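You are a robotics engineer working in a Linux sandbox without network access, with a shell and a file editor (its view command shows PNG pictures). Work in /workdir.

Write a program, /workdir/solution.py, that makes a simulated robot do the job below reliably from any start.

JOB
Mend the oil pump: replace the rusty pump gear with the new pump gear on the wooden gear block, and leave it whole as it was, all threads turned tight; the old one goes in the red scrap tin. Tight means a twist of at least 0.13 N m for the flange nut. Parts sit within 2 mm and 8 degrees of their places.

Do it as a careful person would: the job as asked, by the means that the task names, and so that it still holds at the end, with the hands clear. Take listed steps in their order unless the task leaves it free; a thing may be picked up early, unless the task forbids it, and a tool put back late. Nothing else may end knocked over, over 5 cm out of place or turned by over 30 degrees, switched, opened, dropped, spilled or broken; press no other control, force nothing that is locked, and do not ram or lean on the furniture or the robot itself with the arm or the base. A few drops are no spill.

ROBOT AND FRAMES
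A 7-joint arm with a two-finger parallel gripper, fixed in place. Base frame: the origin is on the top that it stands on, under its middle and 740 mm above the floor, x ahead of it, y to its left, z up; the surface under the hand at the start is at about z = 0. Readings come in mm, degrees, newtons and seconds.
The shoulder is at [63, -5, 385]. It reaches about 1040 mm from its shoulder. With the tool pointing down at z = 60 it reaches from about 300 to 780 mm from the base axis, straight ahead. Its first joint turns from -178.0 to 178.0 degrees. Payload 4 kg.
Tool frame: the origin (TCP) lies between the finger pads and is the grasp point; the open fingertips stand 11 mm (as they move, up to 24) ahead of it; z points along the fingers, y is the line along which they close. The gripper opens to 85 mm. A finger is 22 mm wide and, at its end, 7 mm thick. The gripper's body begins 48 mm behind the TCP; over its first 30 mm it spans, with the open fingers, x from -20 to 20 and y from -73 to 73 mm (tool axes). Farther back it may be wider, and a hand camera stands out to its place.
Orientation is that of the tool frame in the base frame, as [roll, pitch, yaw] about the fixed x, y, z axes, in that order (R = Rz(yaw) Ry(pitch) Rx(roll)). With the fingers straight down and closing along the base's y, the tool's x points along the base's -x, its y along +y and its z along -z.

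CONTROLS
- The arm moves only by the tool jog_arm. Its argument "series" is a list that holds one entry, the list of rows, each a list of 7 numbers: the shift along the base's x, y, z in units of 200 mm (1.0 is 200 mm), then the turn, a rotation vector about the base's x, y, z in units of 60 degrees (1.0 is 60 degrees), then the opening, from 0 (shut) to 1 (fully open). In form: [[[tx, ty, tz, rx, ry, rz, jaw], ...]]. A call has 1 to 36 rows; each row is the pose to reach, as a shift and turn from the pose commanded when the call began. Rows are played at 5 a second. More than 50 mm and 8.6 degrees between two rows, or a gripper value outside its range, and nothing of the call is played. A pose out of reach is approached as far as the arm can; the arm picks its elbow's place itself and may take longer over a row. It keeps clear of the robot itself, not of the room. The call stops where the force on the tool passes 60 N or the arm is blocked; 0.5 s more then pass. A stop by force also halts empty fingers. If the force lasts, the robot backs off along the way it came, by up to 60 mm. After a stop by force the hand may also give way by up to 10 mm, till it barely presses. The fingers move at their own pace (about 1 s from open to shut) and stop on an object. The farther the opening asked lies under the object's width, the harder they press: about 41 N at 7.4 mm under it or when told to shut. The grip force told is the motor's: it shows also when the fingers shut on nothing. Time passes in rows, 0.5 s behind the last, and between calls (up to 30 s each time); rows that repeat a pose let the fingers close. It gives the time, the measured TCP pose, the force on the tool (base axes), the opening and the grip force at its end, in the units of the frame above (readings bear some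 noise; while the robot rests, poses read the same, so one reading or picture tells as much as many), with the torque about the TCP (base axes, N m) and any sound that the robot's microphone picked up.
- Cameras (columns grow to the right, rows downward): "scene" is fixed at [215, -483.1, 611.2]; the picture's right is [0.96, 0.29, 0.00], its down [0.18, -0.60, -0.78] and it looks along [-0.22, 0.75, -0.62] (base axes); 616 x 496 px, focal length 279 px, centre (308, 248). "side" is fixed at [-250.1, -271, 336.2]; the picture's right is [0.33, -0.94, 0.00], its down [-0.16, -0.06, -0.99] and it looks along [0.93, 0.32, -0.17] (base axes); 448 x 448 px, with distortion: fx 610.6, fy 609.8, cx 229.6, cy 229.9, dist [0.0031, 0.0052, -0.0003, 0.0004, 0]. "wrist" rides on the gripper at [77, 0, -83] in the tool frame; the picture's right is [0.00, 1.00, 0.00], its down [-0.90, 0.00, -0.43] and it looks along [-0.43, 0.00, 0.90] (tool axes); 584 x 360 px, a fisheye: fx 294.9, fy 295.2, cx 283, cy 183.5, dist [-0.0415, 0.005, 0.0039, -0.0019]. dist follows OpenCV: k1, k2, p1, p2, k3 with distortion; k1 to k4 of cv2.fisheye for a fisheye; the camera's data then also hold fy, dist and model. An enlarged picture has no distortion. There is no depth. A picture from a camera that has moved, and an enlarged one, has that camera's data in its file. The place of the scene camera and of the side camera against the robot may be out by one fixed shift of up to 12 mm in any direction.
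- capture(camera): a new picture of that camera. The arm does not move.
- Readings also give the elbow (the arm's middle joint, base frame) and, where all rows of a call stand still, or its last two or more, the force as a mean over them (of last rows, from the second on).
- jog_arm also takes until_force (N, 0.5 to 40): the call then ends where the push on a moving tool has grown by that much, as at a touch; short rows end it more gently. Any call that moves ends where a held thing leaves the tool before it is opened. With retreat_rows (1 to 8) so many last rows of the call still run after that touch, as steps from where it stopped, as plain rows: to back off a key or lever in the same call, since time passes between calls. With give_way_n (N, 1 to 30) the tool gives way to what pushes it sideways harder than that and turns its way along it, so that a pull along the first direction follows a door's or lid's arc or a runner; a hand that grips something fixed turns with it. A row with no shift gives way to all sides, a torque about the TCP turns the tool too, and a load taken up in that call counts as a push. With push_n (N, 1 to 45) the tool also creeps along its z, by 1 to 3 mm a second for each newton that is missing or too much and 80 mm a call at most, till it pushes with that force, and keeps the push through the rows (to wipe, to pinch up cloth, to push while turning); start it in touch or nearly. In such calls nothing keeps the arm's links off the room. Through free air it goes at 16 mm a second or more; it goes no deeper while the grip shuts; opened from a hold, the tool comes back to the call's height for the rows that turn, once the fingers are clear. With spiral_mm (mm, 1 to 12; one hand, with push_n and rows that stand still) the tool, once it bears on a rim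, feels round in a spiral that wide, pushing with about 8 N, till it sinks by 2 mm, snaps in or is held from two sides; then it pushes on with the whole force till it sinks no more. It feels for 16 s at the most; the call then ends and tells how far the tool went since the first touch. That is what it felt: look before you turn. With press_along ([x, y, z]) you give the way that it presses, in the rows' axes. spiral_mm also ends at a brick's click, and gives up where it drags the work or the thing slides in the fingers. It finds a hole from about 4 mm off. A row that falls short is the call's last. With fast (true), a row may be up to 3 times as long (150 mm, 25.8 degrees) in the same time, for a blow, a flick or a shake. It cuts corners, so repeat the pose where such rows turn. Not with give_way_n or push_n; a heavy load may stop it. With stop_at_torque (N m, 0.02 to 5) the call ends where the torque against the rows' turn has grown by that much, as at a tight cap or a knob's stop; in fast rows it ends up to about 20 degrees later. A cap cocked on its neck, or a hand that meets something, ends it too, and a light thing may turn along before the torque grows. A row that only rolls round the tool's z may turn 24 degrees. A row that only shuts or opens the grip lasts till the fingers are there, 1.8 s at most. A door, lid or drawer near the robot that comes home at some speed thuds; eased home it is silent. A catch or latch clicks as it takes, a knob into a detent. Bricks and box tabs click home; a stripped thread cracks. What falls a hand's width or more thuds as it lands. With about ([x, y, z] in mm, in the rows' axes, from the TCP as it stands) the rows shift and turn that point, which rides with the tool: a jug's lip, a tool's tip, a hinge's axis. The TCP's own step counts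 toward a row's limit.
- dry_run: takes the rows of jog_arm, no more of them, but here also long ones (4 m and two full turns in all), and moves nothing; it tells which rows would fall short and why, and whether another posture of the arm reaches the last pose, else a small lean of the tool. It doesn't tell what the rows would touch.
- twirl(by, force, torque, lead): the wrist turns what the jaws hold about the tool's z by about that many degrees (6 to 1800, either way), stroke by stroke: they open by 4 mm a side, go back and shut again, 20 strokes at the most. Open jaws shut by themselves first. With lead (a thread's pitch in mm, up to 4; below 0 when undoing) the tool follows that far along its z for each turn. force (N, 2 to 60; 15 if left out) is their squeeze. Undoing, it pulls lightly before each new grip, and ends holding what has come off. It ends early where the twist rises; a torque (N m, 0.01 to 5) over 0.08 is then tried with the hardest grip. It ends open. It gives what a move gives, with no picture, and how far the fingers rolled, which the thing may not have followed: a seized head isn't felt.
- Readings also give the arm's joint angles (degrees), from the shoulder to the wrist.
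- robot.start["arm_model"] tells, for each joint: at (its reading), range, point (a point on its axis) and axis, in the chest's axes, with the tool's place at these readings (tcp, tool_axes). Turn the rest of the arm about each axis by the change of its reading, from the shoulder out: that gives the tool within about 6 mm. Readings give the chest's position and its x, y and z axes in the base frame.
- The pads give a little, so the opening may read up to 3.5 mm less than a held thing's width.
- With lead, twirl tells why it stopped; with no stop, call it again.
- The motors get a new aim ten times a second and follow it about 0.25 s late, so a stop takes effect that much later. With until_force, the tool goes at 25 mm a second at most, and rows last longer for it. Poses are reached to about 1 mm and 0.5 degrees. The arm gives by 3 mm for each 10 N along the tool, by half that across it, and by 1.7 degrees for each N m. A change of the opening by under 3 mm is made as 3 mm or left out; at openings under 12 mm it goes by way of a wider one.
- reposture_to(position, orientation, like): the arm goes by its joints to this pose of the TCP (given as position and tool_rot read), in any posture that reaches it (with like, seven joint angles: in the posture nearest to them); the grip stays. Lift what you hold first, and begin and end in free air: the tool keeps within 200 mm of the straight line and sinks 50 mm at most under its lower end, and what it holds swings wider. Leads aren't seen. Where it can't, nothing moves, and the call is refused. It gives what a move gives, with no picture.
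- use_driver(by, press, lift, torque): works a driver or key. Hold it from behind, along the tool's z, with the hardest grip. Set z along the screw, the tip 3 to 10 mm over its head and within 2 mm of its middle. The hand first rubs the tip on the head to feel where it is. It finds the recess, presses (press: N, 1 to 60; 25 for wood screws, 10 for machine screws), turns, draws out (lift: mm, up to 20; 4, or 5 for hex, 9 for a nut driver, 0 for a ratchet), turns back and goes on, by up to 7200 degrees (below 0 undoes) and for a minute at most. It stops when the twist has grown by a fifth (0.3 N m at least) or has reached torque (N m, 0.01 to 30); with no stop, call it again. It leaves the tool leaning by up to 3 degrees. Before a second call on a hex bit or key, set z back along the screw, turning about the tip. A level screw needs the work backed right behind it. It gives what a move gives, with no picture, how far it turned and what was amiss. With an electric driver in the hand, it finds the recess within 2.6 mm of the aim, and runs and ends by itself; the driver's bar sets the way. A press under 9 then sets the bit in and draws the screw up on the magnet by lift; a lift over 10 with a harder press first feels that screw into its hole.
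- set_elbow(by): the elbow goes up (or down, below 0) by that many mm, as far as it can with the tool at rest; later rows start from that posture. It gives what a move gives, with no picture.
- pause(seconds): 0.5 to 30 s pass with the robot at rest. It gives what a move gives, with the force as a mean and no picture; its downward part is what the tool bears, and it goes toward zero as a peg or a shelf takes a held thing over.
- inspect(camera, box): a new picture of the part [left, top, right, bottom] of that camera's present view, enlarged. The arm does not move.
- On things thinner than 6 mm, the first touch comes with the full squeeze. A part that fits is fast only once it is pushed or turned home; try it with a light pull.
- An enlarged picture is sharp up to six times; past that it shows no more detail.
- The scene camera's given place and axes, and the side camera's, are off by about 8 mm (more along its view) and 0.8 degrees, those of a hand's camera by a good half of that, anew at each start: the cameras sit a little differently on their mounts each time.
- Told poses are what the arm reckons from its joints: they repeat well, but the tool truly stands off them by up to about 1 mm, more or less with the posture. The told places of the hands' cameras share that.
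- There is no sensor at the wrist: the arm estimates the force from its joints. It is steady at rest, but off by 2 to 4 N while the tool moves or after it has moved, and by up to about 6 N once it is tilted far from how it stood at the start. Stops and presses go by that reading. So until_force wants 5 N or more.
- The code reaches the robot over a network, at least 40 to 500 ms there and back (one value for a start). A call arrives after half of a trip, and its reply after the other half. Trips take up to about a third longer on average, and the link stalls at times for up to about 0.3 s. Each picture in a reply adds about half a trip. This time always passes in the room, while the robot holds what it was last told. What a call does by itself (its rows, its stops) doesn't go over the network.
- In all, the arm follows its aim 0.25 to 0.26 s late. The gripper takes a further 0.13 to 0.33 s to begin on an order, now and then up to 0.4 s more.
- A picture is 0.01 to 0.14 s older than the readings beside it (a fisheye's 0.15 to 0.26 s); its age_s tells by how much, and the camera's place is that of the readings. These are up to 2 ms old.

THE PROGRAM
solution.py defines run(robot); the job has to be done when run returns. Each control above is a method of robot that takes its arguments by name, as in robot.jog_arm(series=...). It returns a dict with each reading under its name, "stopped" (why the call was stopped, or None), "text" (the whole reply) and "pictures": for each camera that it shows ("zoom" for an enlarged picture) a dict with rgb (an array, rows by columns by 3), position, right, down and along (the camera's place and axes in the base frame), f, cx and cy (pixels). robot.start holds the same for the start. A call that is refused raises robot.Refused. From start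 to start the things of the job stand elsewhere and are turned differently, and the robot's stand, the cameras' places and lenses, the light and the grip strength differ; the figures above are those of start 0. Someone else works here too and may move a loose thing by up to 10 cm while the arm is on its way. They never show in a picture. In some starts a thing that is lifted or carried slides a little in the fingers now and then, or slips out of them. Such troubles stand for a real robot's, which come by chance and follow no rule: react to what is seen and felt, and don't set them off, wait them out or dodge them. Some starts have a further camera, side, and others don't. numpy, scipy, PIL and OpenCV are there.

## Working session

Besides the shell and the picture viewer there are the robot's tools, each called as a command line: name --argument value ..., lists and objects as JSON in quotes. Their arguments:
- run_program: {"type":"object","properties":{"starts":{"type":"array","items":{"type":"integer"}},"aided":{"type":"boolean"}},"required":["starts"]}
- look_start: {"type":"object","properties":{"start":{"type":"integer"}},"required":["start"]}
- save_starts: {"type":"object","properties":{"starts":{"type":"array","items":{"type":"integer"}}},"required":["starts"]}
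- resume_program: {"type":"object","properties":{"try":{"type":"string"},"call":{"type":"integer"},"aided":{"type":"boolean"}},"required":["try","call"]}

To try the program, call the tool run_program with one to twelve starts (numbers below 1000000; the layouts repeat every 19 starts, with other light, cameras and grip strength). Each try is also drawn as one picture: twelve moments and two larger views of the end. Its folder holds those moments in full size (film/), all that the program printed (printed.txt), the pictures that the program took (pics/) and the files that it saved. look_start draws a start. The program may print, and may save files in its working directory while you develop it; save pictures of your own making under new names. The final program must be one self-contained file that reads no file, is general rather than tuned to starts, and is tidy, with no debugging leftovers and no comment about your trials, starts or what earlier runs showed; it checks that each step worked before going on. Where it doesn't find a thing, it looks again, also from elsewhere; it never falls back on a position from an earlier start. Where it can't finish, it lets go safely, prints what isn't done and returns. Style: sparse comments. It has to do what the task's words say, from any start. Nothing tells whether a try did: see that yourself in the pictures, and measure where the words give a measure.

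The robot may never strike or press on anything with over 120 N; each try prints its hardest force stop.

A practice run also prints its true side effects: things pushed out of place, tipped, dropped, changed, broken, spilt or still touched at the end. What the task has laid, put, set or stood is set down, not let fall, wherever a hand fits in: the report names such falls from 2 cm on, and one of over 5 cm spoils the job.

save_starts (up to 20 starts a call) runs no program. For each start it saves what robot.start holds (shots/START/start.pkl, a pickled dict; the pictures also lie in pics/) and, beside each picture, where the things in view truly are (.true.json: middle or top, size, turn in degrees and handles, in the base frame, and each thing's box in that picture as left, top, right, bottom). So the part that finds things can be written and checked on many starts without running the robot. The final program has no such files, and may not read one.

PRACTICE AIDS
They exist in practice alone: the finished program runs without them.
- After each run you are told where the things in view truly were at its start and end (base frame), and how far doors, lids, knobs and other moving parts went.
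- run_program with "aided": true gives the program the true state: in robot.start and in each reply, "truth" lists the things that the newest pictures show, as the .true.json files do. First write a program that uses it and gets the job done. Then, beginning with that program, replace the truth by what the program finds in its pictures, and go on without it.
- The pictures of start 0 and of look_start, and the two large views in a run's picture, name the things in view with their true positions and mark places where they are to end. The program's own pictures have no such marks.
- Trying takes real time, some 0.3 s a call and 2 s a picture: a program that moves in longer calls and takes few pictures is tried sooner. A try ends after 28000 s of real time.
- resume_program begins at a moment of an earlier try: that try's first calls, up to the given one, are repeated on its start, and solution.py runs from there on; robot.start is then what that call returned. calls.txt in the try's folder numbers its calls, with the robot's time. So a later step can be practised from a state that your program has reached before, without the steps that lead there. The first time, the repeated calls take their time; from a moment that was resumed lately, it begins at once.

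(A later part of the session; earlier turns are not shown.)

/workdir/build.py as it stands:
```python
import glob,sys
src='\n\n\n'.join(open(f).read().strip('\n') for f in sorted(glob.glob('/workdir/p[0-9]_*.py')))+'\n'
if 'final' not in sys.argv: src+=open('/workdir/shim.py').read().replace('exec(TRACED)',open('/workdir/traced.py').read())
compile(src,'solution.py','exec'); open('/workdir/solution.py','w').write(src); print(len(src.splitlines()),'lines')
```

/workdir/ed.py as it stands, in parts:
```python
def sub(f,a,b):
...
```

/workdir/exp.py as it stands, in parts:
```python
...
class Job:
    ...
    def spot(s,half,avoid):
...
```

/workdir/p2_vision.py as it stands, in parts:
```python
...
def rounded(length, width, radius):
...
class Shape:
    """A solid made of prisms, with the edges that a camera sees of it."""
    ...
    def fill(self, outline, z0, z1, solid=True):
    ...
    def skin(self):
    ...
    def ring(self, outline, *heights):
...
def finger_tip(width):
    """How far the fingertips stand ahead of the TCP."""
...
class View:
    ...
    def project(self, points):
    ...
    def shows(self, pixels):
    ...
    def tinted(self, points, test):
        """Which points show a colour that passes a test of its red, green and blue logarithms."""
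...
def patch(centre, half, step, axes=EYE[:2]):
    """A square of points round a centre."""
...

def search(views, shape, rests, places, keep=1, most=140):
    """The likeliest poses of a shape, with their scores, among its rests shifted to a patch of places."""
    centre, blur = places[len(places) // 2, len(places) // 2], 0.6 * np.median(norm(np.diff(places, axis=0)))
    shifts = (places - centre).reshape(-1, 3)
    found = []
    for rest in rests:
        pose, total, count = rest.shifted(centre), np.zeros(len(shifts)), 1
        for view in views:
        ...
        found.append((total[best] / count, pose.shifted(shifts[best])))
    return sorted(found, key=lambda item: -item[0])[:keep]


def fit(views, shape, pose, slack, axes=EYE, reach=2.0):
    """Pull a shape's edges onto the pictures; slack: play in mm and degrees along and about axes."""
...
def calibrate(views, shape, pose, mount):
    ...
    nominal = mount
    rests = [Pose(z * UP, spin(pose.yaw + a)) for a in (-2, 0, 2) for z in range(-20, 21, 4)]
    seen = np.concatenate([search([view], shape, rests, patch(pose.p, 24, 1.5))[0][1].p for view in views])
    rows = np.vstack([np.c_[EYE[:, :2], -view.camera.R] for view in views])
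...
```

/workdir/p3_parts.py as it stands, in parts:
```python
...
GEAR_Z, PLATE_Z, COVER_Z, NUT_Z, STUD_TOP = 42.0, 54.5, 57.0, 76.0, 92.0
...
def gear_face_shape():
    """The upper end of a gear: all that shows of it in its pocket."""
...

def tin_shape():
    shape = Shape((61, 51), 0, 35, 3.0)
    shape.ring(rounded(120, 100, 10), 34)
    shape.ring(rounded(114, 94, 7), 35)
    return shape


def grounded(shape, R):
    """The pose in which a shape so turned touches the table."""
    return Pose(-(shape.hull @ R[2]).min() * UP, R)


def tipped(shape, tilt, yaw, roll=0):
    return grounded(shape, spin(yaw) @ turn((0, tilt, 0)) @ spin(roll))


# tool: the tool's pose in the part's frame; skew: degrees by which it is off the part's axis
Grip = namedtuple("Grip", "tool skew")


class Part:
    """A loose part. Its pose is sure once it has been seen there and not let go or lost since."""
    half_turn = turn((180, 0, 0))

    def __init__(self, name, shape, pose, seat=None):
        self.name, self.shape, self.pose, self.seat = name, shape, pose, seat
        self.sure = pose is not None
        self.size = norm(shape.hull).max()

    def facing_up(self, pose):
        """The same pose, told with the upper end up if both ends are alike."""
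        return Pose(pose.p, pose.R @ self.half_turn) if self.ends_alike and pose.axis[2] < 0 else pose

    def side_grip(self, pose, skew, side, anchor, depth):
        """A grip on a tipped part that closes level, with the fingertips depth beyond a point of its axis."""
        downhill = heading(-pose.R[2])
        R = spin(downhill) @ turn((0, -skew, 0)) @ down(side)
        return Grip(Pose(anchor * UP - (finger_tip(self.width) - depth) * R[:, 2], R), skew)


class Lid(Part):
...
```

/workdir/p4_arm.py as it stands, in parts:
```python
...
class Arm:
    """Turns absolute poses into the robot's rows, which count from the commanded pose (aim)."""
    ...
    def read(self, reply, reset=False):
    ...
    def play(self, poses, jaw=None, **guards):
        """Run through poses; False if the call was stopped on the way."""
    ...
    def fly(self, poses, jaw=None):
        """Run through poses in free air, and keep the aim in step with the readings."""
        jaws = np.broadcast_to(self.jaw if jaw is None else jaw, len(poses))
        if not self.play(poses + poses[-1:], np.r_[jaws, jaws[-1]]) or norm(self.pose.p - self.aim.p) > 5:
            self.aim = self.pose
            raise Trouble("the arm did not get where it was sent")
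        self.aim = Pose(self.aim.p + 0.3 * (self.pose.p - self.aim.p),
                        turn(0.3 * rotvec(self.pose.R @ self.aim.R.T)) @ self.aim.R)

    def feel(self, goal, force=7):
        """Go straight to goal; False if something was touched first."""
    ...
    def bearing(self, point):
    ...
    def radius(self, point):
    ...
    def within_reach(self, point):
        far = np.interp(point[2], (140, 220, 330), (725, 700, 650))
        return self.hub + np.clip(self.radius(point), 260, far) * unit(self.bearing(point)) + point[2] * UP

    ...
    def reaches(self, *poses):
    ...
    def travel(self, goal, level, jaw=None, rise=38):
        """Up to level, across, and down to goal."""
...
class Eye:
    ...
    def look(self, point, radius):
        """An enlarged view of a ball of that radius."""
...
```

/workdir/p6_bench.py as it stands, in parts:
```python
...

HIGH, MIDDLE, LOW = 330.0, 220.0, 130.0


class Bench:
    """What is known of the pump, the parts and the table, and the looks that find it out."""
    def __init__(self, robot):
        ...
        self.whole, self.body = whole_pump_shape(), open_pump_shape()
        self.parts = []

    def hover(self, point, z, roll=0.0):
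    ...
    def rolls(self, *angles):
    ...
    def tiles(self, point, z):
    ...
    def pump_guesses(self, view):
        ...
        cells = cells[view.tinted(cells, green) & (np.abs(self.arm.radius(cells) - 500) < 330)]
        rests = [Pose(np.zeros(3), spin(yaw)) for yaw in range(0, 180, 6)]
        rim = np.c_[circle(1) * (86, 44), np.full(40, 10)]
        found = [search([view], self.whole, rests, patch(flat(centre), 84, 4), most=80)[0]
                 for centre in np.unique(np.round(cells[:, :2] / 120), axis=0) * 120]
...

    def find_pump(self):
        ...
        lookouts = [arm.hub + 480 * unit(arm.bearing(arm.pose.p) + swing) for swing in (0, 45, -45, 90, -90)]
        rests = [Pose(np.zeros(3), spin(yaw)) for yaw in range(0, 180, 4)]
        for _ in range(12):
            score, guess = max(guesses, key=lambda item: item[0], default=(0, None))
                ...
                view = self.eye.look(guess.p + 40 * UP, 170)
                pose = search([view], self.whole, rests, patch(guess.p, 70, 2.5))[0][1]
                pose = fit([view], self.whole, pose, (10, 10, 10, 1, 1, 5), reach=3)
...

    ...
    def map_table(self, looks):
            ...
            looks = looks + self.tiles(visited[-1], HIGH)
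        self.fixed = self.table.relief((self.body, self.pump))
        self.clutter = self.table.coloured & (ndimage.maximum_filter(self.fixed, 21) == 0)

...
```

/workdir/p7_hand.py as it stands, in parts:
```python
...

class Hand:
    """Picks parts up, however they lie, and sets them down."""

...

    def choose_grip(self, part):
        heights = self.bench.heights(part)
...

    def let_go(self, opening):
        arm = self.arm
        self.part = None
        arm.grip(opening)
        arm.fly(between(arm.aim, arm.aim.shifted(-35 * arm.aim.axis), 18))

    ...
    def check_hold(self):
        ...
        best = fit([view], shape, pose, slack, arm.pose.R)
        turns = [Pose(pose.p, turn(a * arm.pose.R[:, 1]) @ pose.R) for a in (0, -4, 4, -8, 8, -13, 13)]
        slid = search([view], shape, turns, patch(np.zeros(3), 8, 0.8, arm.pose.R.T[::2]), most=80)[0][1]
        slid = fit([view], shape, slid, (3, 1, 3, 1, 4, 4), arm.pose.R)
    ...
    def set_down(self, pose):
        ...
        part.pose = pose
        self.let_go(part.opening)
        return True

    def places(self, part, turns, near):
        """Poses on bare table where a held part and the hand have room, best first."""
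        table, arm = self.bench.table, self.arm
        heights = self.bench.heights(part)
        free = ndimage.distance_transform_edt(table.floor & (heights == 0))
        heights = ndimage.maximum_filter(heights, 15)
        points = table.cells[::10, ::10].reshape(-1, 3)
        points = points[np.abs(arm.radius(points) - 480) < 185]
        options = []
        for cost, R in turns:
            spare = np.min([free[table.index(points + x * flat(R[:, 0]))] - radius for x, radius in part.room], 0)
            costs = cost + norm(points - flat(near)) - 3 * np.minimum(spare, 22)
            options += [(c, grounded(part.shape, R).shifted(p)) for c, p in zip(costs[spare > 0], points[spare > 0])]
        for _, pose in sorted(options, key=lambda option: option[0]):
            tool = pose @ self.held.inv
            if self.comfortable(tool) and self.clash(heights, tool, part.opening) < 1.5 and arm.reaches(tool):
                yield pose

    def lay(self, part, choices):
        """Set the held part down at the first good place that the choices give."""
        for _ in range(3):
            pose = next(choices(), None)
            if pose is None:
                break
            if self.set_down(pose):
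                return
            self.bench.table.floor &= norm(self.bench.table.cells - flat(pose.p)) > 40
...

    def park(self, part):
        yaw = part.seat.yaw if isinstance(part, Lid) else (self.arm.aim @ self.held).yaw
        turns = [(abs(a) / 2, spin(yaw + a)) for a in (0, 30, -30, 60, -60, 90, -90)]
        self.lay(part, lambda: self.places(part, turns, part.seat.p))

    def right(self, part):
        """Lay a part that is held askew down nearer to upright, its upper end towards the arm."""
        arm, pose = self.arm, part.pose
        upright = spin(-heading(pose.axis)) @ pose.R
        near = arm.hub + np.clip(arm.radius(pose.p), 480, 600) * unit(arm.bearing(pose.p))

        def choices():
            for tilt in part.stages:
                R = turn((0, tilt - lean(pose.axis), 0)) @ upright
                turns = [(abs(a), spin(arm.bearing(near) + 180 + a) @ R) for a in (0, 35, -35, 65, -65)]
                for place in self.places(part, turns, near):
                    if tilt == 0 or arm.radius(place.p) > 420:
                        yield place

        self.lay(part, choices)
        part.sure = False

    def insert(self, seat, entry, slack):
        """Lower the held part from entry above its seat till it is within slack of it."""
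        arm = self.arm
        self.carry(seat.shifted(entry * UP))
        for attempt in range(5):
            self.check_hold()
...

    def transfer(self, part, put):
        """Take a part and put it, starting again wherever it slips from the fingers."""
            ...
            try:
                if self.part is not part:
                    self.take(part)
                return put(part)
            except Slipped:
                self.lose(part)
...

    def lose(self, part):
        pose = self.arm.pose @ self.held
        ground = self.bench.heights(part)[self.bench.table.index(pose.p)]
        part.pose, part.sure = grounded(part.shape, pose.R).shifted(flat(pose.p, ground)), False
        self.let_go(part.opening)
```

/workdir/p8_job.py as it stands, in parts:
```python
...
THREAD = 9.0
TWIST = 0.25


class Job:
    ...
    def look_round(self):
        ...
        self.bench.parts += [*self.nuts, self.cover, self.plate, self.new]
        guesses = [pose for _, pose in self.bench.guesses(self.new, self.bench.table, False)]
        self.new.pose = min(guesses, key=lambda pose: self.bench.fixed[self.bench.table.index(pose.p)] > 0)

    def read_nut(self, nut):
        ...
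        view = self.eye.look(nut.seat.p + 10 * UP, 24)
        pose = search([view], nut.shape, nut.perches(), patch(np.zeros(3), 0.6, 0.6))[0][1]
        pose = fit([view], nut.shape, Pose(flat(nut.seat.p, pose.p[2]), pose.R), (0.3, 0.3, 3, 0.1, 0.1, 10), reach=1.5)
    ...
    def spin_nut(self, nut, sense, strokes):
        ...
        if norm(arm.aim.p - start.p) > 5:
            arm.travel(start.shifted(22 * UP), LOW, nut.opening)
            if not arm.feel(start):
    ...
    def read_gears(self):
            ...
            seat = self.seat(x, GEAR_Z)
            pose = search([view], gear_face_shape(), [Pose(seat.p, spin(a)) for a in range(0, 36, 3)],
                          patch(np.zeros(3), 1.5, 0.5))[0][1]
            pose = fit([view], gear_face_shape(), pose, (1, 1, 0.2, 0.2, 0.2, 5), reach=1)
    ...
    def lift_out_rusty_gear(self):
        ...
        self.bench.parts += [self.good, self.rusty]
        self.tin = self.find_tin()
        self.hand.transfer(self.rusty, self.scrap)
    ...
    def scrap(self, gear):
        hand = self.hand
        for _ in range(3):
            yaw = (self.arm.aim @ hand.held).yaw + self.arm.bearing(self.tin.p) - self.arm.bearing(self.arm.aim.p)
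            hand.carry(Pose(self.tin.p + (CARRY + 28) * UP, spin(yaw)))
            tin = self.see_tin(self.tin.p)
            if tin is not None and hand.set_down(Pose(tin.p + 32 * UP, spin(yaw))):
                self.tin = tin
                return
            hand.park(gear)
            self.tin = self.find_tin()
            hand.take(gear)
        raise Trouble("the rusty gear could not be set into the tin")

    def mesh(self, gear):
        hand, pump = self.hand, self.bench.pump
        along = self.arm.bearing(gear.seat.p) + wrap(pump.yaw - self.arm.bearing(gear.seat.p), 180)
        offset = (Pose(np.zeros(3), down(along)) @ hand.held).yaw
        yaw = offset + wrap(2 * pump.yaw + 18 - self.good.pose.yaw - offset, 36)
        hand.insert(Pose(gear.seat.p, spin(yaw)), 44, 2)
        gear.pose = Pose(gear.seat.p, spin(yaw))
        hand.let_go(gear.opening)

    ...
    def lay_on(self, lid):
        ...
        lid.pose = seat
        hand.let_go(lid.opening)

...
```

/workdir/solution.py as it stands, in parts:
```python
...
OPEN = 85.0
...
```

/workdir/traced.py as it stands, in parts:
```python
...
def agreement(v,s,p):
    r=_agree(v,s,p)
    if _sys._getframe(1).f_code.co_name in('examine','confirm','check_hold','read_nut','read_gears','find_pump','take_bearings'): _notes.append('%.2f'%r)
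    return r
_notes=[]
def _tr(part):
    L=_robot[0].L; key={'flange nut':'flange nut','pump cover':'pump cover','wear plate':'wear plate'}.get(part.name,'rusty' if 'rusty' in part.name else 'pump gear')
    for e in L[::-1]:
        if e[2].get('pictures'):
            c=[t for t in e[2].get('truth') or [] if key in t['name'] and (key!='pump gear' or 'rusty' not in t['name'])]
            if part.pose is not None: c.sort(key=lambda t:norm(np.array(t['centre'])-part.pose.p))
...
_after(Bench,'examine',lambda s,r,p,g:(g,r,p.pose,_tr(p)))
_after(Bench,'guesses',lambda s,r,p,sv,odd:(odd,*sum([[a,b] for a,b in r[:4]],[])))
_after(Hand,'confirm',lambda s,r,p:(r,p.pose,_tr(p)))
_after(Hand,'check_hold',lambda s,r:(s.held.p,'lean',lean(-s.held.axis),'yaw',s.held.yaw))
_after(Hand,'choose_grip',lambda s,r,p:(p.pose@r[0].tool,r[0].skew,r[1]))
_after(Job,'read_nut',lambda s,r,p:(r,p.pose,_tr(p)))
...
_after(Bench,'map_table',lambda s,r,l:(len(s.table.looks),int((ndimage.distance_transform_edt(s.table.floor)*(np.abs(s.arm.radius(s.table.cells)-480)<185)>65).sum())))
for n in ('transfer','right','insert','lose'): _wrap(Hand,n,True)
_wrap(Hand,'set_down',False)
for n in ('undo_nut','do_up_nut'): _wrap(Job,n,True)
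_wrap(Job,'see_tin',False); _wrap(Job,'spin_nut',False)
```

View /workdir/v/a.png

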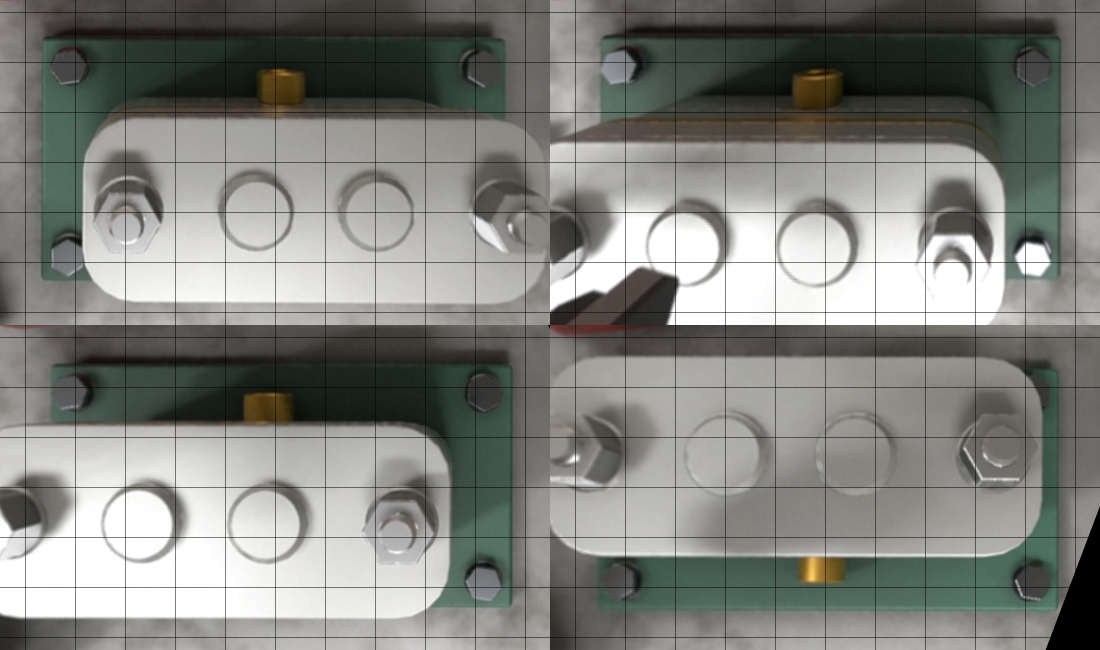

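```bash
cd /workdir; mkdir -p bak/02 && cp p*.py shim.py traced.py bak/02/; python - <<'E'
from ed import sub
s=open('p3_parts.py').read()
s=s[:s.index('def tin_shape')]+'''def tin_shape():
    shape = Shape((61, 51), 0, 35, 3.0)
    shape.fill(rounded(121, 101, 10), 0, 35)
    shape.fill(rounded(112, 92, 7), 5, 35, solid=False)
    shape.ring(rounded(120, 100, 10), 34)
    shape.ring(rounded(114, 94, 7), 35)
    return shape


def grounded(shape, R):
    """The pose in which a shape so turned touches the table."""
    return Pose(-(shape.hull @ R[2]).min() * UP, R)


def tipped(tilts, yaws, rolls=(0,)):
    return [spin(yaw) @ turn((0, tilt, 0)) @ spin(roll) for tilt in tilts for yaw in yaws for roll in rolls]


def attitudes(step, most, rolls):
    """Rotations that lean an axis every way, by up to most degrees, and roll about it."""
    return [turn(tilt * unit(way)) @ spin(roll) for tilt in range(0, most + 1, step) for roll in rolls
            for way in np.linspace(0, 360, max(1, round(360 * unit(tilt)[1] / step)), endpoint=False)]


# tool: the tool's pose in the part's frame; true: the grip holds the part as it is to be fitted
Grip = namedtuple("Grip", "tool width true cost")


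class Part:
    """A loose part. Its pose is sure once it has been seen there and not let go or lost since.

    plain: the agreement at which it counts as seen; room: discs of bare table that it needs;
    rests, odd_rests, perches: how it may be turned on the flat, against other things and over its seat;
    stages: the leans at which it stays put; anchors: where a makeshift grip may take it.
    """

    def __init__(self, name, shape, pose, seat):
        self.name, self.shape, self.pose, self.seat = name, shape, pose, seat
        self.sure = pose is not None
        self.size = norm(shape.hull).max()
        self.step = np.clip(self.size / 16, 1.3, 3.5)

    def facing_up(self, pose):
        """The same pose, told with the upper end up if both ends are alike."""
        return Pose(pose.p, pose.R @ turn((180, 0, 0))) if self.ends_alike and pose.axis[2] < 0 else pose

    def true_grip(self, x, tips, yaw):
        return Grip(Pose(np.array([x, 0, tips + finger_tip(self.width)]), down(yaw)), self.width, True, abs(x))

    def makeshift_grips(self, pose):
        """Grips on a part that lies badly or in a tight spot."""
        for yaw, pitch, bank in itertools.product(self.grip_yaws(pose), range(-45, 46, 15), self.banks):
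            R = pose.R.T @ spin(yaw) @ turn((bank, pitch, 0)) @ down(0)
            points = self.shape.skin[::len(self.shape.skin) // 4000 + 1] @ R
            for anchor, side, depth in itertools.product(self.anchors, (0, -6, 6), self.depths):
                tips = np.asarray(anchor) @ R + (side, 0, depth)
                span = pinch(points - tips)
                if span is not None:
                    width = span[1] - span[0]
                    tool = Pose(R @ (tips + (0, np.mean(span), -finger_tip(width))), R)
                    yield Grip(tool, width, False, 100 + 2 * lean(-R[:, 2]) + abs(anchor[0]) + abs(side) + abs(bank) - 2 * depth)


def pinch(points):
    """Where pads would stop on points (in tool axes, from the fingertips); None if they would not hold."""
    x, _, z = points.T
    between = points[(np.abs(x) < 12.5) & (z < 1.5)]
    if len(between) < 20 or z[np.abs(x) < 22].min() < -34:
        return None
    span = between[:, 1].min(), between[:, 1].max()
    padded = between[(np.abs(between[:, 0]) < 9.5) & (between[:, 2] < -1.5)]
    contacts = [padded[np.abs(padded[:, 1] - y) < 0.9, ::2] for y in span]
    if min(map(len, contacts)) and norm(contacts[0].mean(0) - contacts[1].mean(0)) < 0.3 * np.ptp(span) < 21:
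        return span
    return None


class Lid(Part):
    """The cover or the wear plate, gripped across its width."""
    width, plain, room, stages = 56, 0.48, ((-45, 42), (0, 58), (45, 42)), (0,)
    rests, odd_rests = tipped([0], range(0, 180, 5)), attitudes(15, 60, range(0, 180, 7))
    perches, banks, depths = attitudes(5, 15, [0]), (0, -15, 15, -30, 30), (3, 6, 9, 13, 18)

    def __init__(self, name, shape, seat, tips, ends_alike):
        super().__init__(name, shape, seat, seat)
        self.tips, self.ends_alike = tips, ends_alike
        self.anchors = [(x, 0, shape.hull[:, 2].mean()) for x in (0, 18, -18, 36, -36, 48, -48)]

    def grips(self, pose):
        return [self.true_grip(x, self.tips, yaw) for x in (0, 10, -10, 20, -20, 30, -30) for yaw in (0, 180)]

    def grip_yaws(self, pose):
        return pose.yaw, pose.yaw + 180


class Round(Part):
    banks, depths = (0,), (3, 5, 7)

    def grip_yaws(self, pose):
        return np.arange(0, 360, 30) + (heading(pose.axis) if 10 < lean(pose.axis) < 170 else pose.yaw)


class Gear(Round):
    """Gripped by the upper end of its shaft."""
    width, plain, room, stages, ends_alike = 13, 0.35, ((0, 50),), (0, 53, 90), True
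    rests = tipped([0], range(0, 36, 6)) + tipped([53], range(0, 360, 10), [18]) + tipped([90], range(0, 180, 10), [18])
    odd_rests, perches = attitudes(13, 91, (0, 12, 24)), attitudes(9, 27, (0, 9, 18, 27))
    anchors = [(0, 0, z) for z in (23, 0, -23)] + [15 * unit(a) for a in range(0, 360, 60)]

    def grips(self, pose):
        return [self.true_grip(0, 13, yaw) for yaw in range(0, 360, 18)]


class Nut(Round):
    """Gripped by its hexagon, above the flange."""
    width, plain, room, stages, ends_alike = 17, 0.42, ((0, 38),), (0, 15, 30, 101, 120), False
    rests = tipped((0, 180), range(0, 60, 10)) + tipped([98], range(0, 360, 12), (0, 30))
    odd_rests, perches = attitudes(20, 180, (0, 20, 40)), attitudes(10, 20, (0, 15, 30, 45))
    anchors = [(0, 0, 6)]

    def grips(self, pose):
        return [self.true_grip(0, 4, yaw) for yaw in range(30, 360, 60)]
'''
open('p3_parts.py','w').write(s)

sub('p2_vision.py','''    centre, blur = places[len(places) // 2, len(places) // 2], 0.6 * np.median(norm(np.diff(places, axis=0)))
''','''    centre, blur = places.mean((0, 1)), 0.6 * norm(np.diff(places[:, 0], axis=0)).min()
''')
sub('p2_vision.py','''def search(views, shape, rests, places, keep=1, most=140):
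    """The likeliest poses of a shape, with their scores, among its rests shifted to a patch of places."""''','''def stack(places, heights):
    return np.concatenate([places + z * UP for z in heights], axis=1)


def best_of(rated, count=None):
    return sorted(rated, key=lambda item: -item[0])[:count]


def search(views, shape, turns, places, most=140):
    """The likeliest pose of a shape for each turn among a patch of places, with its score; best first."""''')
sub('p2_vision.py','''    for rest in rests:
        pose, total, count = rest.shifted(centre), np.zeros(len(shifts)), 1''','''    for R in turns:
        pose, total, count = Pose(centre, R), np.zeros(len(shifts)), 1''')
sub('p2_vision.py','return sorted(found, key=lambda item: -item[0])[:keep]','return best_of(found)')
sub('p2_vision.py','''    rests = [Pose(z * UP, spin(pose.yaw + a)) for a in (-2, 0, 2) for z in range(-20, 21, 4)]
    seen = np.concatenate([search([view], shape, rests, patch(pose.p, 24, 1.5))[0][1].p for view in views])''','''    turns, places = [spin(pose.yaw + a) for a in (-2, 0, 2)], stack(patch(pose.p, 24, 1.5), range(-20, 21, 4))
    seen = np.concatenate([search([view], shape, turns, places)[0][1].p for view in views])''')

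sub('p4_arm.py','''        if not self.play(poses + poses[-1:], np.r_[jaws, jaws[-1]]) or norm(self.pose.p - self.aim.p) > 5:
            self.aim = self.pose
            raise Trouble("the arm did not get where it was sent")
        self.aim = Pose(self.aim.p + 0.3 * (self.pose.p - self.aim.p),
                        turn(0.3 * rotvec(self.pose.R @ self.aim.R.T)) @ self.aim.R)''','''        if not self.play(poses + poses[-1:], np.r_[jaws, jaws[-1]]):
            raise Trouble("the arm was stopped on its way")
        share = 1.0 if norm(self.pose.p - self.aim.p) > 3 else 0.3
        self.aim = Pose(self.aim.p + share * (self.pose.p - self.aim.p),
                        turn(share * rotvec(self.pose.R @ self.aim.R.T)) @ self.aim.R)''')
sub('p4_arm.py','np.clip(self.radius(point), 260, far)','np.clip(self.radius(point), 285, far)')

s=open('p6_bench.py').read()
s=s.replace('''        rests = [Pose(np.zeros(3), spin(yaw)) for yaw in range(0, 180, 6)]
''','''        turns = tipped([0], range(0, 180, 6))
''').replace('search([view], self.whole, rests, patch(flat(centre), 84, 4), most=80)','search([view], self.whole, turns, patch(flat(centre), 84, 4), most=80)')
s=s.replace('''        rests = [Pose(np.zeros(3), spin(yaw)) for yaw in range(0, 180, 4)]
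''','').replace('search([view], self.whole, rests, patch(guess.p, 70, 2.5))','search([view], self.whole, tipped([0], range(0, 180, 4)), patch(guess.p, 70, 2.5))')
s=s.replace('''        self.parts = []
''','''        self.tin = Thing(tin_shape(), None)
        self.parts = []
''').replace('''HIGH, MIDDLE, LOW = 330.0, 220.0, 130.0
''','''HIGH, MIDDLE, LOW = 330.0, 220.0, 130.0
Thing = namedtuple("Thing", "shape pose")
''')
s=s[:s.index('        self.fixed = self.table.relief')]+'''        self.fixed = table.relief((self.body, self.pump))
        self.find_tin()
        known = ndimage.maximum_filter(ndimage.binary_fill_holes(self.fixed + table.relief(self.tin) > 0), 25)
        self.clutter = ndimage.binary_fill_holes(table.coloured & ~known)

    def surveys(self, near):
        yield Survey(self.tiles(near, MIDDLE), near, 230)
        yield Survey(self.tiles(self.pump.p, HIGH), self.pump.p, 360)
        for side in (1, -1):
            centre = self.arm.hub + 480 * unit(self.arm.bearing(self.pump.p) + 25 * side)
            yield Survey(self.tiles(centre, HIGH), centre, 320)

    def see_tin(self, guess):
        """Measure the tin near a guess; False if it is not there."""
        view, shape = self.eye.look(guess + 20 * UP, 150), self.tin.shape
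        _, pose = search([view], shape, tipped([0], range(0, 180, 4)), patch(guess, 45, 2))[0]
        floor = pose.at(box_points((-50, -40, 10), (50, 40, 10), 10))
        if view.tinted(floor, red).sum() < max(0.7 * view.shows(view.project(floor)).sum(), 20):
            return False
        self.tin = Thing(shape, pose)
        return True

    def find_tin(self):
        for survey in itertools.chain([self.table], self.surveys(self.pump.p)):
            for guess in survey.blobs(survey.red, 60, 2):
                self.hover(guess, MIDDLE)
                if self.see_tin(guess):
                    return
        raise Trouble("the scrap tin was not found")

    def others(self, part):
        return [other for other in self.parts if other is not part and other.pose is not None]

    def heights(self, part, clutter=40):
        """The heights of all that may be in the way of a part."""
        things = self.table.relief(self.tin, *[(other.shape, other.pose) for other in self.others(part)])
        return np.maximum.reduce([self.fixed, things, np.float32(clutter) * self.clutter])

    def rate(self, part, views, pose):
        taken = any(other.shape is part.shape and norm(other.pose.p - pose.p) < 12 for other in self.others(part))
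        return (0.0 if taken else agreement(views, part.shape, pose)), pose

    def matches(self, part, views, places, turns, heights):
        """Poses at which pictures may show a part that rests on what lies at those places, best first."""
        cells, found = np.ravel_multi_index(self.table.index(places), heights.shape), []
        for R in turns:
            probes = part.shape.skin[::len(part.shape.skin) // 300] @ R.T
            under = heights.take(cells[..., None] + probes[:, :2].round().astype(int) @ (len(heights), 1), mode="clip")
            places[..., 2] = (under - np.float32(probes[:, 2])).max(2)
            found += search(views, part.shape, [R], places, most=70)
        return [pose for _, pose in best_of(found)]

    def strange_spots(self, part, survey):
        """Where a survey shows something unknown on the bare table or on the wooden things."""
        cells = self.table.index(survey.cells)
        known = ndimage.maximum_filter(self.heights(part), 17)[cells] > 0
        on_wood = ndimage.minimum_filter(self.clutter & self.table.coloured, 9)[cells] & ~survey.coloured
        strange = survey.seen & ((~survey.bare & ~known) | on_wood) & (np.abs(self.arm.radius(survey.cells) - 480) < 300)
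        spots = survey.blobs(strange, min(part.size, 45), 9)
        busy = blurred(~survey.bare & ~known, 2 * part.size + 15)[survey.index(spots)]
        return [(spot, np.clip(part.size, 22, 36)) for spot in spots[np.argsort(busy > 0.4, kind="stable")[:5]]]

    def nooks(self, part):
        """Where a dropped part would not stand out: on the pump and in the tin."""
        spots = np.vstack([self.pump.at(grid((-70, 0, 70), (-35, 35), [0])), self.tin.pose.at(grid((-28, 28), [0], [0]))])
        return [(spot, 36) for spot in spots if norm(flat(spot - part.pose.p)) < 150]

    def guesses(self, part, survey, spots, turns):
        """The likeliest pose of a part at each spot of a survey, with its score, best first."""
        heights, found = self.heights(part, clutter=20), []
        for centre, half in spots:
            views = survey.views_of(centre, part.size + 15)
            if views:
                poses = self.matches(part, views, patch(centre, half, part.step), turns, heights)[:3]
                found += best_of([self.rate(part, views, fit(views, part.shape, pose, (4, 4, 4, 6, 6, 6), reach=2.5))
                                  for pose in poses], 1)
        return best_of(found)

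    def near_poses(self, part, views, guess):
        """Ever wider sets of poses round a guess."""
        yield [guess]
        heights = self.heights(part, clutter=20)
        poses = self.matches(part, views, patch(guess.p, 20, part.step), part.rests, heights)[:4]
        if norm(flat(guess.p - part.seat.p)) < 40:
            places = stack(patch(part.seat.p, 6, 1.5), np.arange(0, part.size + 10, 3)[:16])
            poses += [pose for _, pose in search(views, part.shape, [R @ part.seat.R for R in part.perches], places)[:4]]
        yield poses
        yield self.matches(part, views, patch(guess.p, 20, part.step), part.odd_rests, heights)[:8]

    def examine(self, part, guess):
        """Look for a part close to a guess, from two sides."""
        views, found = [], []
        for roll in self.rolls(-55, 55):
            self.hover(guess.p, max(LOW, guess.p[2] + 70), roll)
            views.append(self.eye.look(guess.p, part.size + 28))
        for poses in self.near_poses(part, views, guess):
            poses = [fit(views, part.shape, pose, (5, 5, 5, 8, 8, 8), reach=part.step + 0.5) for pose in poses]
            found += [self.rate(part, views, fit(views, part.shape, pose, (3, 3, 3, 5, 5, 5))) for pose in poses]
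            score, pose = best_of(found)[0]
            if score > 1.3 * part.plain:
                break
        if score < part.plain:
            return False
        pose = part.facing_up(pose)
        if isinstance(part, Lid) and abs(wrap(pose.yaw - part.pose.yaw)) > 90:
            pose = Pose(pose.p, pose.R @ spin(180))
        part.pose, part.sure = pose, True
        return True

    def hunt(self, part):
        """Find a part whose place is not sure."""
        if self.examine(part, part.pose):
            return
        if 15 < norm(flat(part.pose.p - part.seat.p)) < 80 and self.examine(part, part.seat.shifted(15 * UP)):
            return
        for survey in self.surveys(part.pose.p):
            spots = self.strange_spots(part, survey), self.nooks(part)
            for turns, some in itertools.product((part.rests, part.odd_rests), spots):
                for score, guess in self.guesses(part, survey, some, turns)[:2]:
                    if score > 0.72 * part.plain and self.examine(part, guess):
                        return
        raise Trouble(f"the {part.name} was not found")
'''
open('p6_bench.py','w').write(s)

s=open('p7_hand.py').read()
a=s.index('    def choose_grip'); b=s.index('    def let_go')
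s=s[:a]+'''    def choose_grip(self, part, failed):
        """The best grip that has room for the hand, with its opening; None if there is none."""
        lowest = part.pose.at(part.shape.hull)[:, 2].min()
        on_wood = lowest > 10 and self.bench.clutter[self.bench.table.index(part.pose.p)]
        heights = self.bench.heights(part, lowest if on_wood else 40)
        for grips in (part.grips(part.pose), part.makeshift_grips(part.pose)):
            options = []
            for grip in grips:
                tool = part.pose @ grip.tool
                if self.comfortable(tool) and not any(alike(tool, other) for other in failed):
                    awkward = isinstance(part, Lid) and abs(self.arm.roll(part.seat @ grip.tool)) > 120
                    options.append((-grip.cost - 0.1 * abs(self.arm.roll(tool)) - 50 * awkward, grip, tool))
            for margin, spare in ((9, 15), (3, 15), (3, 8)):
                widened = ndimage.maximum_filter(heights, margin)
                for _, grip, tool in best_of(options):
                    if (self.clash(widened, tool, grip.width + spare, grip.width) < 0.5
                            and self.arm.reaches(tool.shifted(-35 * tool.axis), tool)):
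                        return grip, grip.width + spare
        return None

    def confirm(self, part):
        """A last look from close by; False if the part is no longer there."""
        view = self.eye.look(part.pose.p, part.size + 10)
        pose = search([view], part.shape, [part.pose.R], patch(part.pose.p, 3, 0.6))[0][1]
        pose = fit([view], part.shape, pose, (2, 2, 0.2, 0.3, 0.3, 4), reach=1.5)
        if agreement([view], part.shape, pose) < 0.75 * part.plain:
            return False
        part.pose = pose
        return True

    def grasp(self, part, grip, opening):
        """Close the fingers on a part; False if that failed."""
        arm, tool = self.arm, part.pose @ grip.tool
        arm.travel(tool.shifted(-35 * tool.axis), LOW, opening)
        if self.confirm(part):
            tool = part.pose @ grip.tool
            arm.fly(between(arm.aim, tool.shifted(-24 * tool.axis)))
            if arm.feel(tool) or norm(arm.pose.p - tool.p) < 1.5:
                arm.grip(0)
                if abs(arm.width - grip.width - 1) < (4 if grip.true else 6):
                    self.part, self.held, arm.held_width = part, grip.tool.inv, arm.width
                    return True
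            self.let_go(opening)
        part.sure = False
        return False

    def shove(self, part, reach=70):
        """Push a part that the fingers cannot get round towards open table."""
        arm, table, heights = self.arm, self.bench.table, self.bench.heights(part)
        widened, free = ndimage.maximum_filter(heights, 5), ndimage.distance_transform_edt(table.floor & (heights == 0))
        points, options = part.pose.at(part.shape.skin[::5]), []
        for angle, side in itertools.product(part.pose.yaw + np.arange(0, 360, 15), (0, 0.25, -0.25)):
            way, across, steps = unit(angle), unit(angle + 90), np.arange(0, reach + 1, 10)
            snag = [(heights[table.index(points + step * way)] - points[:, 2]).max() for step in steps]
            line = part.pose.p + side * part.size * across
            ahead = points[np.abs((points - line) @ across) < 6]
            if len(ahead) and max(snag) < max(snag[0], 0) + 2:
                rear = ahead[ahead @ way < (ahead @ way).min() + 3]
                for yaw, z in itertools.product(angle + np.arange(0, 360, 90), np.arange(1.5, rear[:, 2].max() - 2, 3)):
                    start = Pose(flat(line + ((rear[0] - line) @ way - 18) * way, z + finger_tip(0)), down(yaw))
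                    if self.comfortable(start) and all(self.clash(widened, start.shifted(s * way), 0) < 0 for s in steps):
                        gain = free[table.index(points + reach * way)].mean()
                        options.append((gain - 20 * abs(side) - 0.05 * z, start, way))
        if not options:
            raise Trouble(f"the fingers cannot get at the {part.name}")
        _, start, way = best_of(options)[0]
        arm.travel(Pose(flat(start.p, LOW), start.R), LOW, 0)
        if arm.feel(start):
            arm.feel(start.shifted(reach * way), 14)
            arm.fly(between(arm.aim, arm.aim.shifted(-3 * way)))
        part.pose, part.sure = part.pose.shifted(max((arm.aim.p - start.p) @ way - 8, 0) * way), False
        arm.fly(between(arm.aim, Pose(flat(arm.aim.p, LOW), start.R)))

    def take(self, part, done):
        """End with a part held true, unless it is where it belongs; one that lies badly is first laid better."""
        failed = []
        for _ in range(12):
            if not part.sure:
                self.bench.hunt(part)
            if done(part):
                return False
            choice = self.choose_grip(part, failed)
            if choice is None:
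                self.shove(part)
            elif not self.grasp(part, *choice):
                failed.append(part.pose @ choice[0].tool)
            elif choice[0].true:
                return True
            else:
                self.right(part)
        raise Trouble(f"the {part.name} could not be picked up")

'''+s[b:]
s=s.replace('''class Hand:
''','''def alike(a, b):
    return norm(a.p - b.p) < 5 and norm(rotvec(a.R @ b.R.T)) < 12


class Hand:
''')
s=s.replace('''    def let_go(self, opening):
        arm = self.arm
        self.part = None
        arm.grip(opening)
''','''    def let_go(self, opening=None):
        arm = self.arm
        self.part = None
        arm.grip(opening or min(arm.width + 14, OPEN))
''').replace('self.let_go(part.opening)','self.let_go()')
s=s.replace('''        turns = [Pose(pose.p, turn(a * arm.pose.R[:, 1]) @ pose.R) for a in (0, -4, 4, -8, 8, -13, 13)]
        slid = search([view], shape, turns, patch(np.zeros(3), 8, 0.8, arm.pose.R.T[::2]), most=80)[0][1]''','''        turns = [turn(a * arm.pose.R[:, 1]) @ pose.R for a in (0, -4, 4, -8, 8, -13, 13)]
        slid = search([view], shape, turns, patch(pose.p, 8, 0.8, arm.pose.R.T[::2]), most=80)[0][1]''')
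a=s.index('    def places'); b=s.index('    def lay(')
s=s[:a]+'''    def places(self, part, turns, near):
        """Poses on bare table where a held part and the hand have room, and little lies on the way; best first."""
        bench, table, arm = self.bench, self.bench.table, self.arm
        heights = bench.heights(part)
        free = ndimage.distance_transform_edt(table.floor & (heights == 0))
        open_way = ndimage.distance_transform_edt(heights == bench.fixed)
        heights = ndimage.maximum_filter(heights, 15)
        points = table.cells[::10, ::10].reshape(-1, 3)
        points = points[np.abs(arm.radius(points) - 480) < 185]
        ways = np.linspace(points, flat(part.seat.p), 8)
        crossings = np.maximum(part.size - open_way[table.index(ways)], 0).mean(0)
        options = []
        for cost, R in turns:
            spare = np.min([free[table.index(points + x * flat(R[:, 0]))] - radius for x, radius in part.room], 0)
            merits = 3 * np.minimum(spare, 22) - cost - norm(points - flat(near)) - 3 * crossings
            rest = grounded(part.shape, R)
            sink = -(rest @ self.held.inv).at(hand_points(arm.width + 14))[:, 2].min()
            if sink < 6:
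                rest = rest.shifted(max(sink, 0) * UP)
                options += [(merit, rest.shifted(p)) for merit, p in zip(merits[spare > 0], points[spare > 0])]
        for _, pose in best_of(options):
            tool = pose @ self.held.inv
            if self.comfortable(tool) and self.clash(heights, tool, arm.width + 14) < 0.5 and arm.reaches(tool):
                yield pose

'''+s[b:]
a=s.index('    def park'); b=s.index('    def insert')
s=s[:a]+'''    def park(self, part):
        if isinstance(part, Lid):
            yaw, near = part.seat.yaw, part.seat.p
        else:
            yaw, near = (self.arm.aim @ self.held).yaw, 2.2 * part.seat.p - 1.2 * self.bench.pump.p
        turns = [(abs(a) / 2, spin(yaw + a)) for a in (0, 30, -30, 60, -60, 90, -90)]
        self.lay(part, lambda: self.places(part, turns, near))

    def right(self, part):
        """Lay a part that is held askew down nearer to upright, its upper end towards the arm."""
        arm, pose = self.arm, part.pose
        facing = spin(-heading(pose.axis)) @ pose.R
        near = arm.hub + np.clip(arm.radius(pose.p), 480, 600) * unit(arm.bearing(pose.p))

        def choices():
            for tilt in (*part.stages, lean(pose.axis)):
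                R = turn((0, tilt - lean(pose.axis), 0)) @ facing
                aimed = tilt > 30 and not isinstance(part, Lid)
                swings = (0, 35, -35, 65, -65) if aimed else range(-180, 180, 30)
                turns = [(abs(a) * aimed, spin(arm.bearing(near) + 180 + a) @ R) for a in swings]
                yield from (place for place in self.places(part, turns, near) if not aimed or arm.radius(place.p) > 420)
            yield from self.places(part, [(0, spin(a) @ pose.R) for a in range(0, 360, 45)], near)

        self.lay(part, choices)
        part.sure = False

'''+s[b:]
s=s.replace('''    def transfer(self, part, put):''','''    def transfer(self, part, put, done=lambda part: False):''').replace('''                if self.part is not part:
                    self.take(part)
                return put(part)
''','''                if self.part is part or self.take(part, done):
                    put(part)
                return
''')
s=s.replace('''        self.let_go()
''','''        self.let_go()
''')
s=s[:s.index('    def lose')]+'''    def lose(self, part):
        pose = self.arm.pose @ self.held
        ground = self.bench.heights(part)[self.bench.table.index(pose.p)]
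        part.pose, part.sure = grounded(part.shape, pose.R).shifted(flat(pose.p, min(ground, 45))), False
        self.let_go(OPEN)
'''
open('p7_hand.py','w').write(s)

s=open('p8_job.py').read()
s=s.replace('''        guesses = [pose for _, pose in self.bench.guesses(self.new, self.bench.table, False)]
        self.new.pose = min(guesses, key=lambda pose: self.bench.fixed[self.bench.table.index(pose.p)] > 0)
''','''        spots = self.bench.strange_spots(self.new, self.bench.table)
        guesses = self.bench.guesses(self.new, self.bench.table, spots, self.new.rests)
        self.new.pose = guesses[0][1] if guesses else self.seat(0, GEAR_Z)
''')
s=s.replace("search([view], nut.shape, nut.perches(), patch(np.zeros(3), 0.6, 0.6))[0][1]","search([view], nut.shape, tipped([0], range(0, 60, 10)), stack(patch(nut.seat.p, 0.6, 0.6), range(0, 18)))[0][1]")
s=s.replace('nut.opening','NUT_OPENING').replace('TWIST = 0.25\n','TWIST = 0.25\nNUT_OPENING = 30.0\n').replace('hand.let_go(gear.opening)','hand.let_go()').replace('hand.let_go(lid.opening)','hand.let_go()')
s=s.replace('''search([view], gear_face_shape(), [Pose(seat.p, spin(a)) for a in range(0, 36, 3)],
                          patch(np.zeros(3), 1.5, 0.5))[0][1]''','''search([view], gear_face_shape(), tipped([0], range(0, 36, 3)), patch(seat.p, 1.5, 0.5))[0][1]''')
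a=s.index('        self.tin = self.find_tin()'); b=s.index('    def mesh')
s=s[:a]+'''        for _ in range(3):
            self.hand.transfer(self.rusty, self.scrap, self.in_tin)
            if self.in_tin(self.rusty):
                return
            self.bench.find_tin()
        raise Trouble("the rusty gear could not be set into the tin")

    def in_tin(self, gear):
        return (np.abs(self.bench.tin.pose.inv.at(gear.pose.p)) < (50, 40, 35)).all()

    def scrap(self, gear):
        bench, hand = self.bench, self.hand
        yaw = (self.arm.aim @ hand.held).yaw + self.arm.bearing(bench.tin.pose.p) - self.arm.bearing(self.arm.aim.p)
        hand.carry(Pose(bench.tin.pose.p + (CARRY + 28) * UP, spin(yaw)))
        if not (bench.see_tin(bench.tin.pose.p) and hand.set_down(Pose(bench.tin.pose.p + 32 * UP, spin(yaw)))):
            hand.park(gear)

'''+s[b:]
open('p8_job.py','w').write(s)

s=open('traced.py').read()
s=s.replace("lambda s,r,p,sv,odd:(odd,*sum([[a,b] for a,b in r[:4]],[]))","lambda s,r,p,sv,sp,t:(len(sp),len(t),*sum([[a,b] for a,b in r[:3]],[]))")
s=s.replace("lambda s,r,p:(p.pose@r[0].tool,r[0].skew,r[1])","lambda s,r,p,f:(p.pose@r[0].tool,r[0].true,'w%.0f'%r[0].width,'o%.0f'%r[1]) if r else (r,)")
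s=s.replace("('transfer','right','insert','lose')","('transfer','right','insert','lose','shove')").replace("_wrap(Job,'see_tin',False); _wrap(Job,'spin_nut',False)","")
s=s.replace("('examine','confirm',","('confirm',").replace("_notes=[]\n","""_notes=[]
_rate=Bench.rate
def _r2(s,*a):
    r=_rate(s,*a); _notes[:]=['%.2f'%max([r[0]]+[float(x) for x in _notes])]; return r
Bench.rate=_r2
""")
s+='''
_play=Arm.play; _rng=[None,0]
def _faulty(s,poses,jaw=None,**g):
    if _rng[0] is None: _rng[0]=np.random.default_rng(int(abs(s.robot.start['pictures']['scene']['rgb'].astype(int).sum()))+SEED)
    names=[f.name for f in _tb.extract_stack()]
    if FAULT and s.held_width and 'carry' in names and len(poses)>3 and _rng[1]<MOST:
        job=[f for f in _frames() if isinstance(f,Hand)][0]
        if _rng[0].random()<FAULT.get(type(job.part).__name__,0):
            k=int(_rng[0].integers(1,min(len(poses),33))); w=s.held_width; s.held_width=None; _rng[1]+=1
            P=(poses+poses[-1:]*3)[:k+2]; _play(s,P,[0]*(k-1)+[min(w+16,85)]*3); _say('  FAULT row',k,'of',len(poses),P[k]); raise Slipped
    return _play(s,poses,jaw,**g)
def _frames():
    f=_sys._getframe()
    while f: yield f.f_locals.get('self'); f=f.f_back
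Arm.play=_faulty
'''
open('traced.py','w').write(s)
open('build.py','w').write('''import glob,sys
src='\\n\\n\\n'.join(open(f).read().strip('\\n') for f in sorted(glob.glob('/workdir/p[0-9]_*.py')))+'\\n'
o=dict(FAULT='{}',MOST='5',SEED='0',EXTRA=''); o.update(a.split('=',1) for a in sys.argv[1:] if '=' in a)
if 'final' not in sys.argv:
    src+='FAULT=%(FAULT)s; MOST=%(MOST)s; SEED=%(SEED)s\\n'%o+open('/workdir/shim.py').read().replace('exec(TRACED)',open('/workdir/traced.py').read()+(open(o['EXTRA']).read() if o['EXTRA'] else ''))
compile(src,'solution.py','exec'); open('/workdir/solution.py','w').write(src); print(len(src.splitlines()),'lines')
''')
E
python build.py; grep -n "opening" p8_job.py p7_hand.py | head -20
```

```text
1634 lines
p7_hand.py:28:        """The best grip that has room for the hand, with its opening; None if there is none."""
p7_hand.py:57:    def grasp(self, part, grip, opening):
p7_hand.py:60:        arm.travel(tool.shifted(-35 * tool.axis), LOW, opening)
p7_hand.py:69:            self.let_go(opening)
p7_hand.py:119:    def let_go(self, opening=None):
p7_hand.py:122:        arm.grip(opening or min(arm.width + 14, OPEN))
```

```bash
cd /workdir; cat >> gv.py <<'E'
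def bench_of(d):
    """a job whose bench is mapped from a logged run (tin from truth)"""
    job=Job(Loose('runs/'+d)); b=job.bench; L=b.arm.robot.L
    t=[x for e in L[:40] for x in e[2].get('truth') or [] if x['name']=='scrap'][0]
    if not TIN_LOGGED(d): b.find_tin=lambda: setattr(b,'tin',Thing(b.tin.shape,Pose(flat(t['top']),spin(t['yaw']))))
    job.look_round(); b.arm.reaches=lambda *p:True
    return job
def TIN_LOGGED(d): return int(d[:3])>16
def P_(x,y,z,yaw=0,tilt=0,way=0): return Pose(np.array([x,y,z],float),turn(tilt*unit(way))@spin(yaw))
def fmt(p): return '(%.1f %.1f %.1f y%.0f l%.0f)'%(*p.p,p.yaw,lean(p.axis) if p.axis[2]>-.3 else lean(-p.axis))
E
cat > t17.py <<'E'
from gv import *
import time
def exam(job,part,d,ii,guess):
    V=iter(views(d,*ii)); b=job.bench; b.hover=lambda *a:None; b.eye.look=lambda *a:next(V); t=time.time()
    ok=b.examine(part,guess); print('examine',ok,fmt(part.pose),agreement(views(d,*ii),part.shape,part.pose),time.time()-t)
def grip(job,part):
    t=time.time(); r=job.hand.choose_grip(part,[]); print('grip',r and (fmt(part.pose@r[0].tool),r[0][1:],r[1]),time.time()-t); return r
d='016_start15'; t=time.time(); j=bench_of(d); print(time.time()-t,fmt(j.new.pose)); b=j.bench
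for p,q in zip([*j.nuts,j.cover,j.plate],[P_(349,590,0),P_(350,490,0),P_(100,531,0,90),P_(-10,510,2.5,90)]): p.pose=q
good=Gear('g',j.new.shape,P_(239.7,548.3,42,18),None); r=Gear('r',j.new.shape,P_(239.3,512.3,73),P_(239.7,512.3,42)); b.parts+=[good,r]
exam(j,r,d,(176,178),r.pose); grip(j,r)
d='016_start2'; j=bench_of(d); b=j.bench; print(fmt(j.new.pose))
for p,q in zip([*j.nuts,j.cover],[P_(586,383,0),P_(513,318,0),P_(695,186,0,45)]): p.pose=q
exam(j,j.plate,d,(226,228),P_(530,375,2.5,45)); g=grip(j,j.plate)
j.hand.part,j.hand.held=j.plate,g[0].tool.inv; j.arm.width=g[0].width
def sd(pose): print('set_down',fmt(pose),fmt(pose@j.hand.held.inv)); return True
j.hand.set_down=sd; j.hand.right(j.plate)
for part,pose in ((j.new,grounded(j.new.shape,tipped([90],[30],[18])[0]).shifted((430,330,0))),(j.new,grounded(j.new.shape,tipped([53],[70],[18])[0]).shifted((430,330,0))),(j.nuts[0],grounded(j.nuts[0].shape,tipped([180],[70],[18])[0]).shifted((430,390,0))),(j.nuts[0],grounded(j.nuts[0].shape,tipped([98],[200],[0])[0]).shifted((430,390,0))),(j.nuts[0],b.pump@P_(30,38,10))):
    part.pose=pose; print(part.name,fmt(pose)); g=grip(j,part)
    if g: j.hand.part,j.hand.held=part,g[0].tool.inv; j.arm.width=g[0].width; j.hand.right(part)
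j.plate.pose=b.pump@P_(0,-81,2.5); j.nuts[0].pose=j.nuts[1].pose=None; grip(j,j.plate)
j.arm.travel=lambda g,*a: print('travel',fmt(g)); j.arm.feel=lambda g,*a: print('feel',fmt(b.pump.inv@g)) or True; j.arm.fly=lambda *a:None
t=time.time(); j.hand.shove(j.plate); print(time.time()-t)
E
time python t17.py
```

```text
11.736566305160522 (122.1 364.1 24.4 y13 l54)
examine True (239.7 515.2 59.4 y-4 l16) 0.40543339318509997 6.3767805099487305
grip ('(241.4 525.1 95.3 y68 l16)', (13, True, 0), 28) 0.05658864974975586
(428.8 301.7 28.2 y21 l0)
examine True (526.6 379.0 8.1 y39 l14) 0.8678179767592041 0.3569769859313965
grip ('(537.6 388.0 22.2 y39 l15)', (np.float64(52.89936480134094), False, 146.3302039510744), np.float64(67.89936480134094)) 2.2686872482299805
set_down (495.1 415.7 9.4 y38 l14) (506.2 424.6 23.4 y38 l15)
new gear (430.0 330.0 19.9 y120 l90)
grip ('(436.7 334.2 33.6 y30 l30)', (np.float64(37.946238519124904), False, 206.0), np.float64(52.946238519124904)) 1.6544644832611084
set_down (385.1 385.7 22.0 y-45 l53) (384.8 387.6 37.7 y-73 l7)
new gear (430.0 330.0 22.0 y98 l53)
grip ('(439.4 355.3 50.9 y70 l30)', (np.float64(11.697689656746478), False, 132.00000000000006), np.float64(26.697689656746476)) 1.56028413772583
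set_down (385.1 385.7 28.0 y60 l0) (380.1 381.1 66.9 y42 l23)
flange nut (430.0 390.0 12.0 y-128 l0)
grip ('(433.5 394.1 27.3 y52 l30)', (np.float64(19.000000000000004), False, 400.0), np.float64(34.0)) 0.6571035385131836
set_down (425.1 415.7 19.0 y-52 l60) (435.9 414.1 31.1 y144 l32)
flange nut (430.0 390.0 11.1 y20 l98)
grip ('(409.8 391.4 25.2 y-10 l45)', (np.float64(20.091291510923508), False, 212.93824599626808), np.float64(35.09129151092351)) 0.2756657600402832
set_down (425.1 415.7 11.7 y47 l101) (405.9 407.4 24.8 y15 l48)
flange nut (609.6 323.8 10.0 y45 l0)
grip None 1.4284672737121582
grip None 7.432781934738159Traceback (most recent call last):
  File "/workdir/t17.py", line 23, in <module>
    t=time.time(); j.hand.shove(j.plate); print(time.time()-t)
                   ~~~~~~~~~~~~^^^^^^^^^
  File "/workdir/p7_hand.py", line 91, in shove
    raise Trouble(f"the fingers cannot get at the {part.name}")
replay.Trouble: the fingers cannot get at the wear plate

real	1m3.861s
user	1m9.678s
sys	0m2.970s
```

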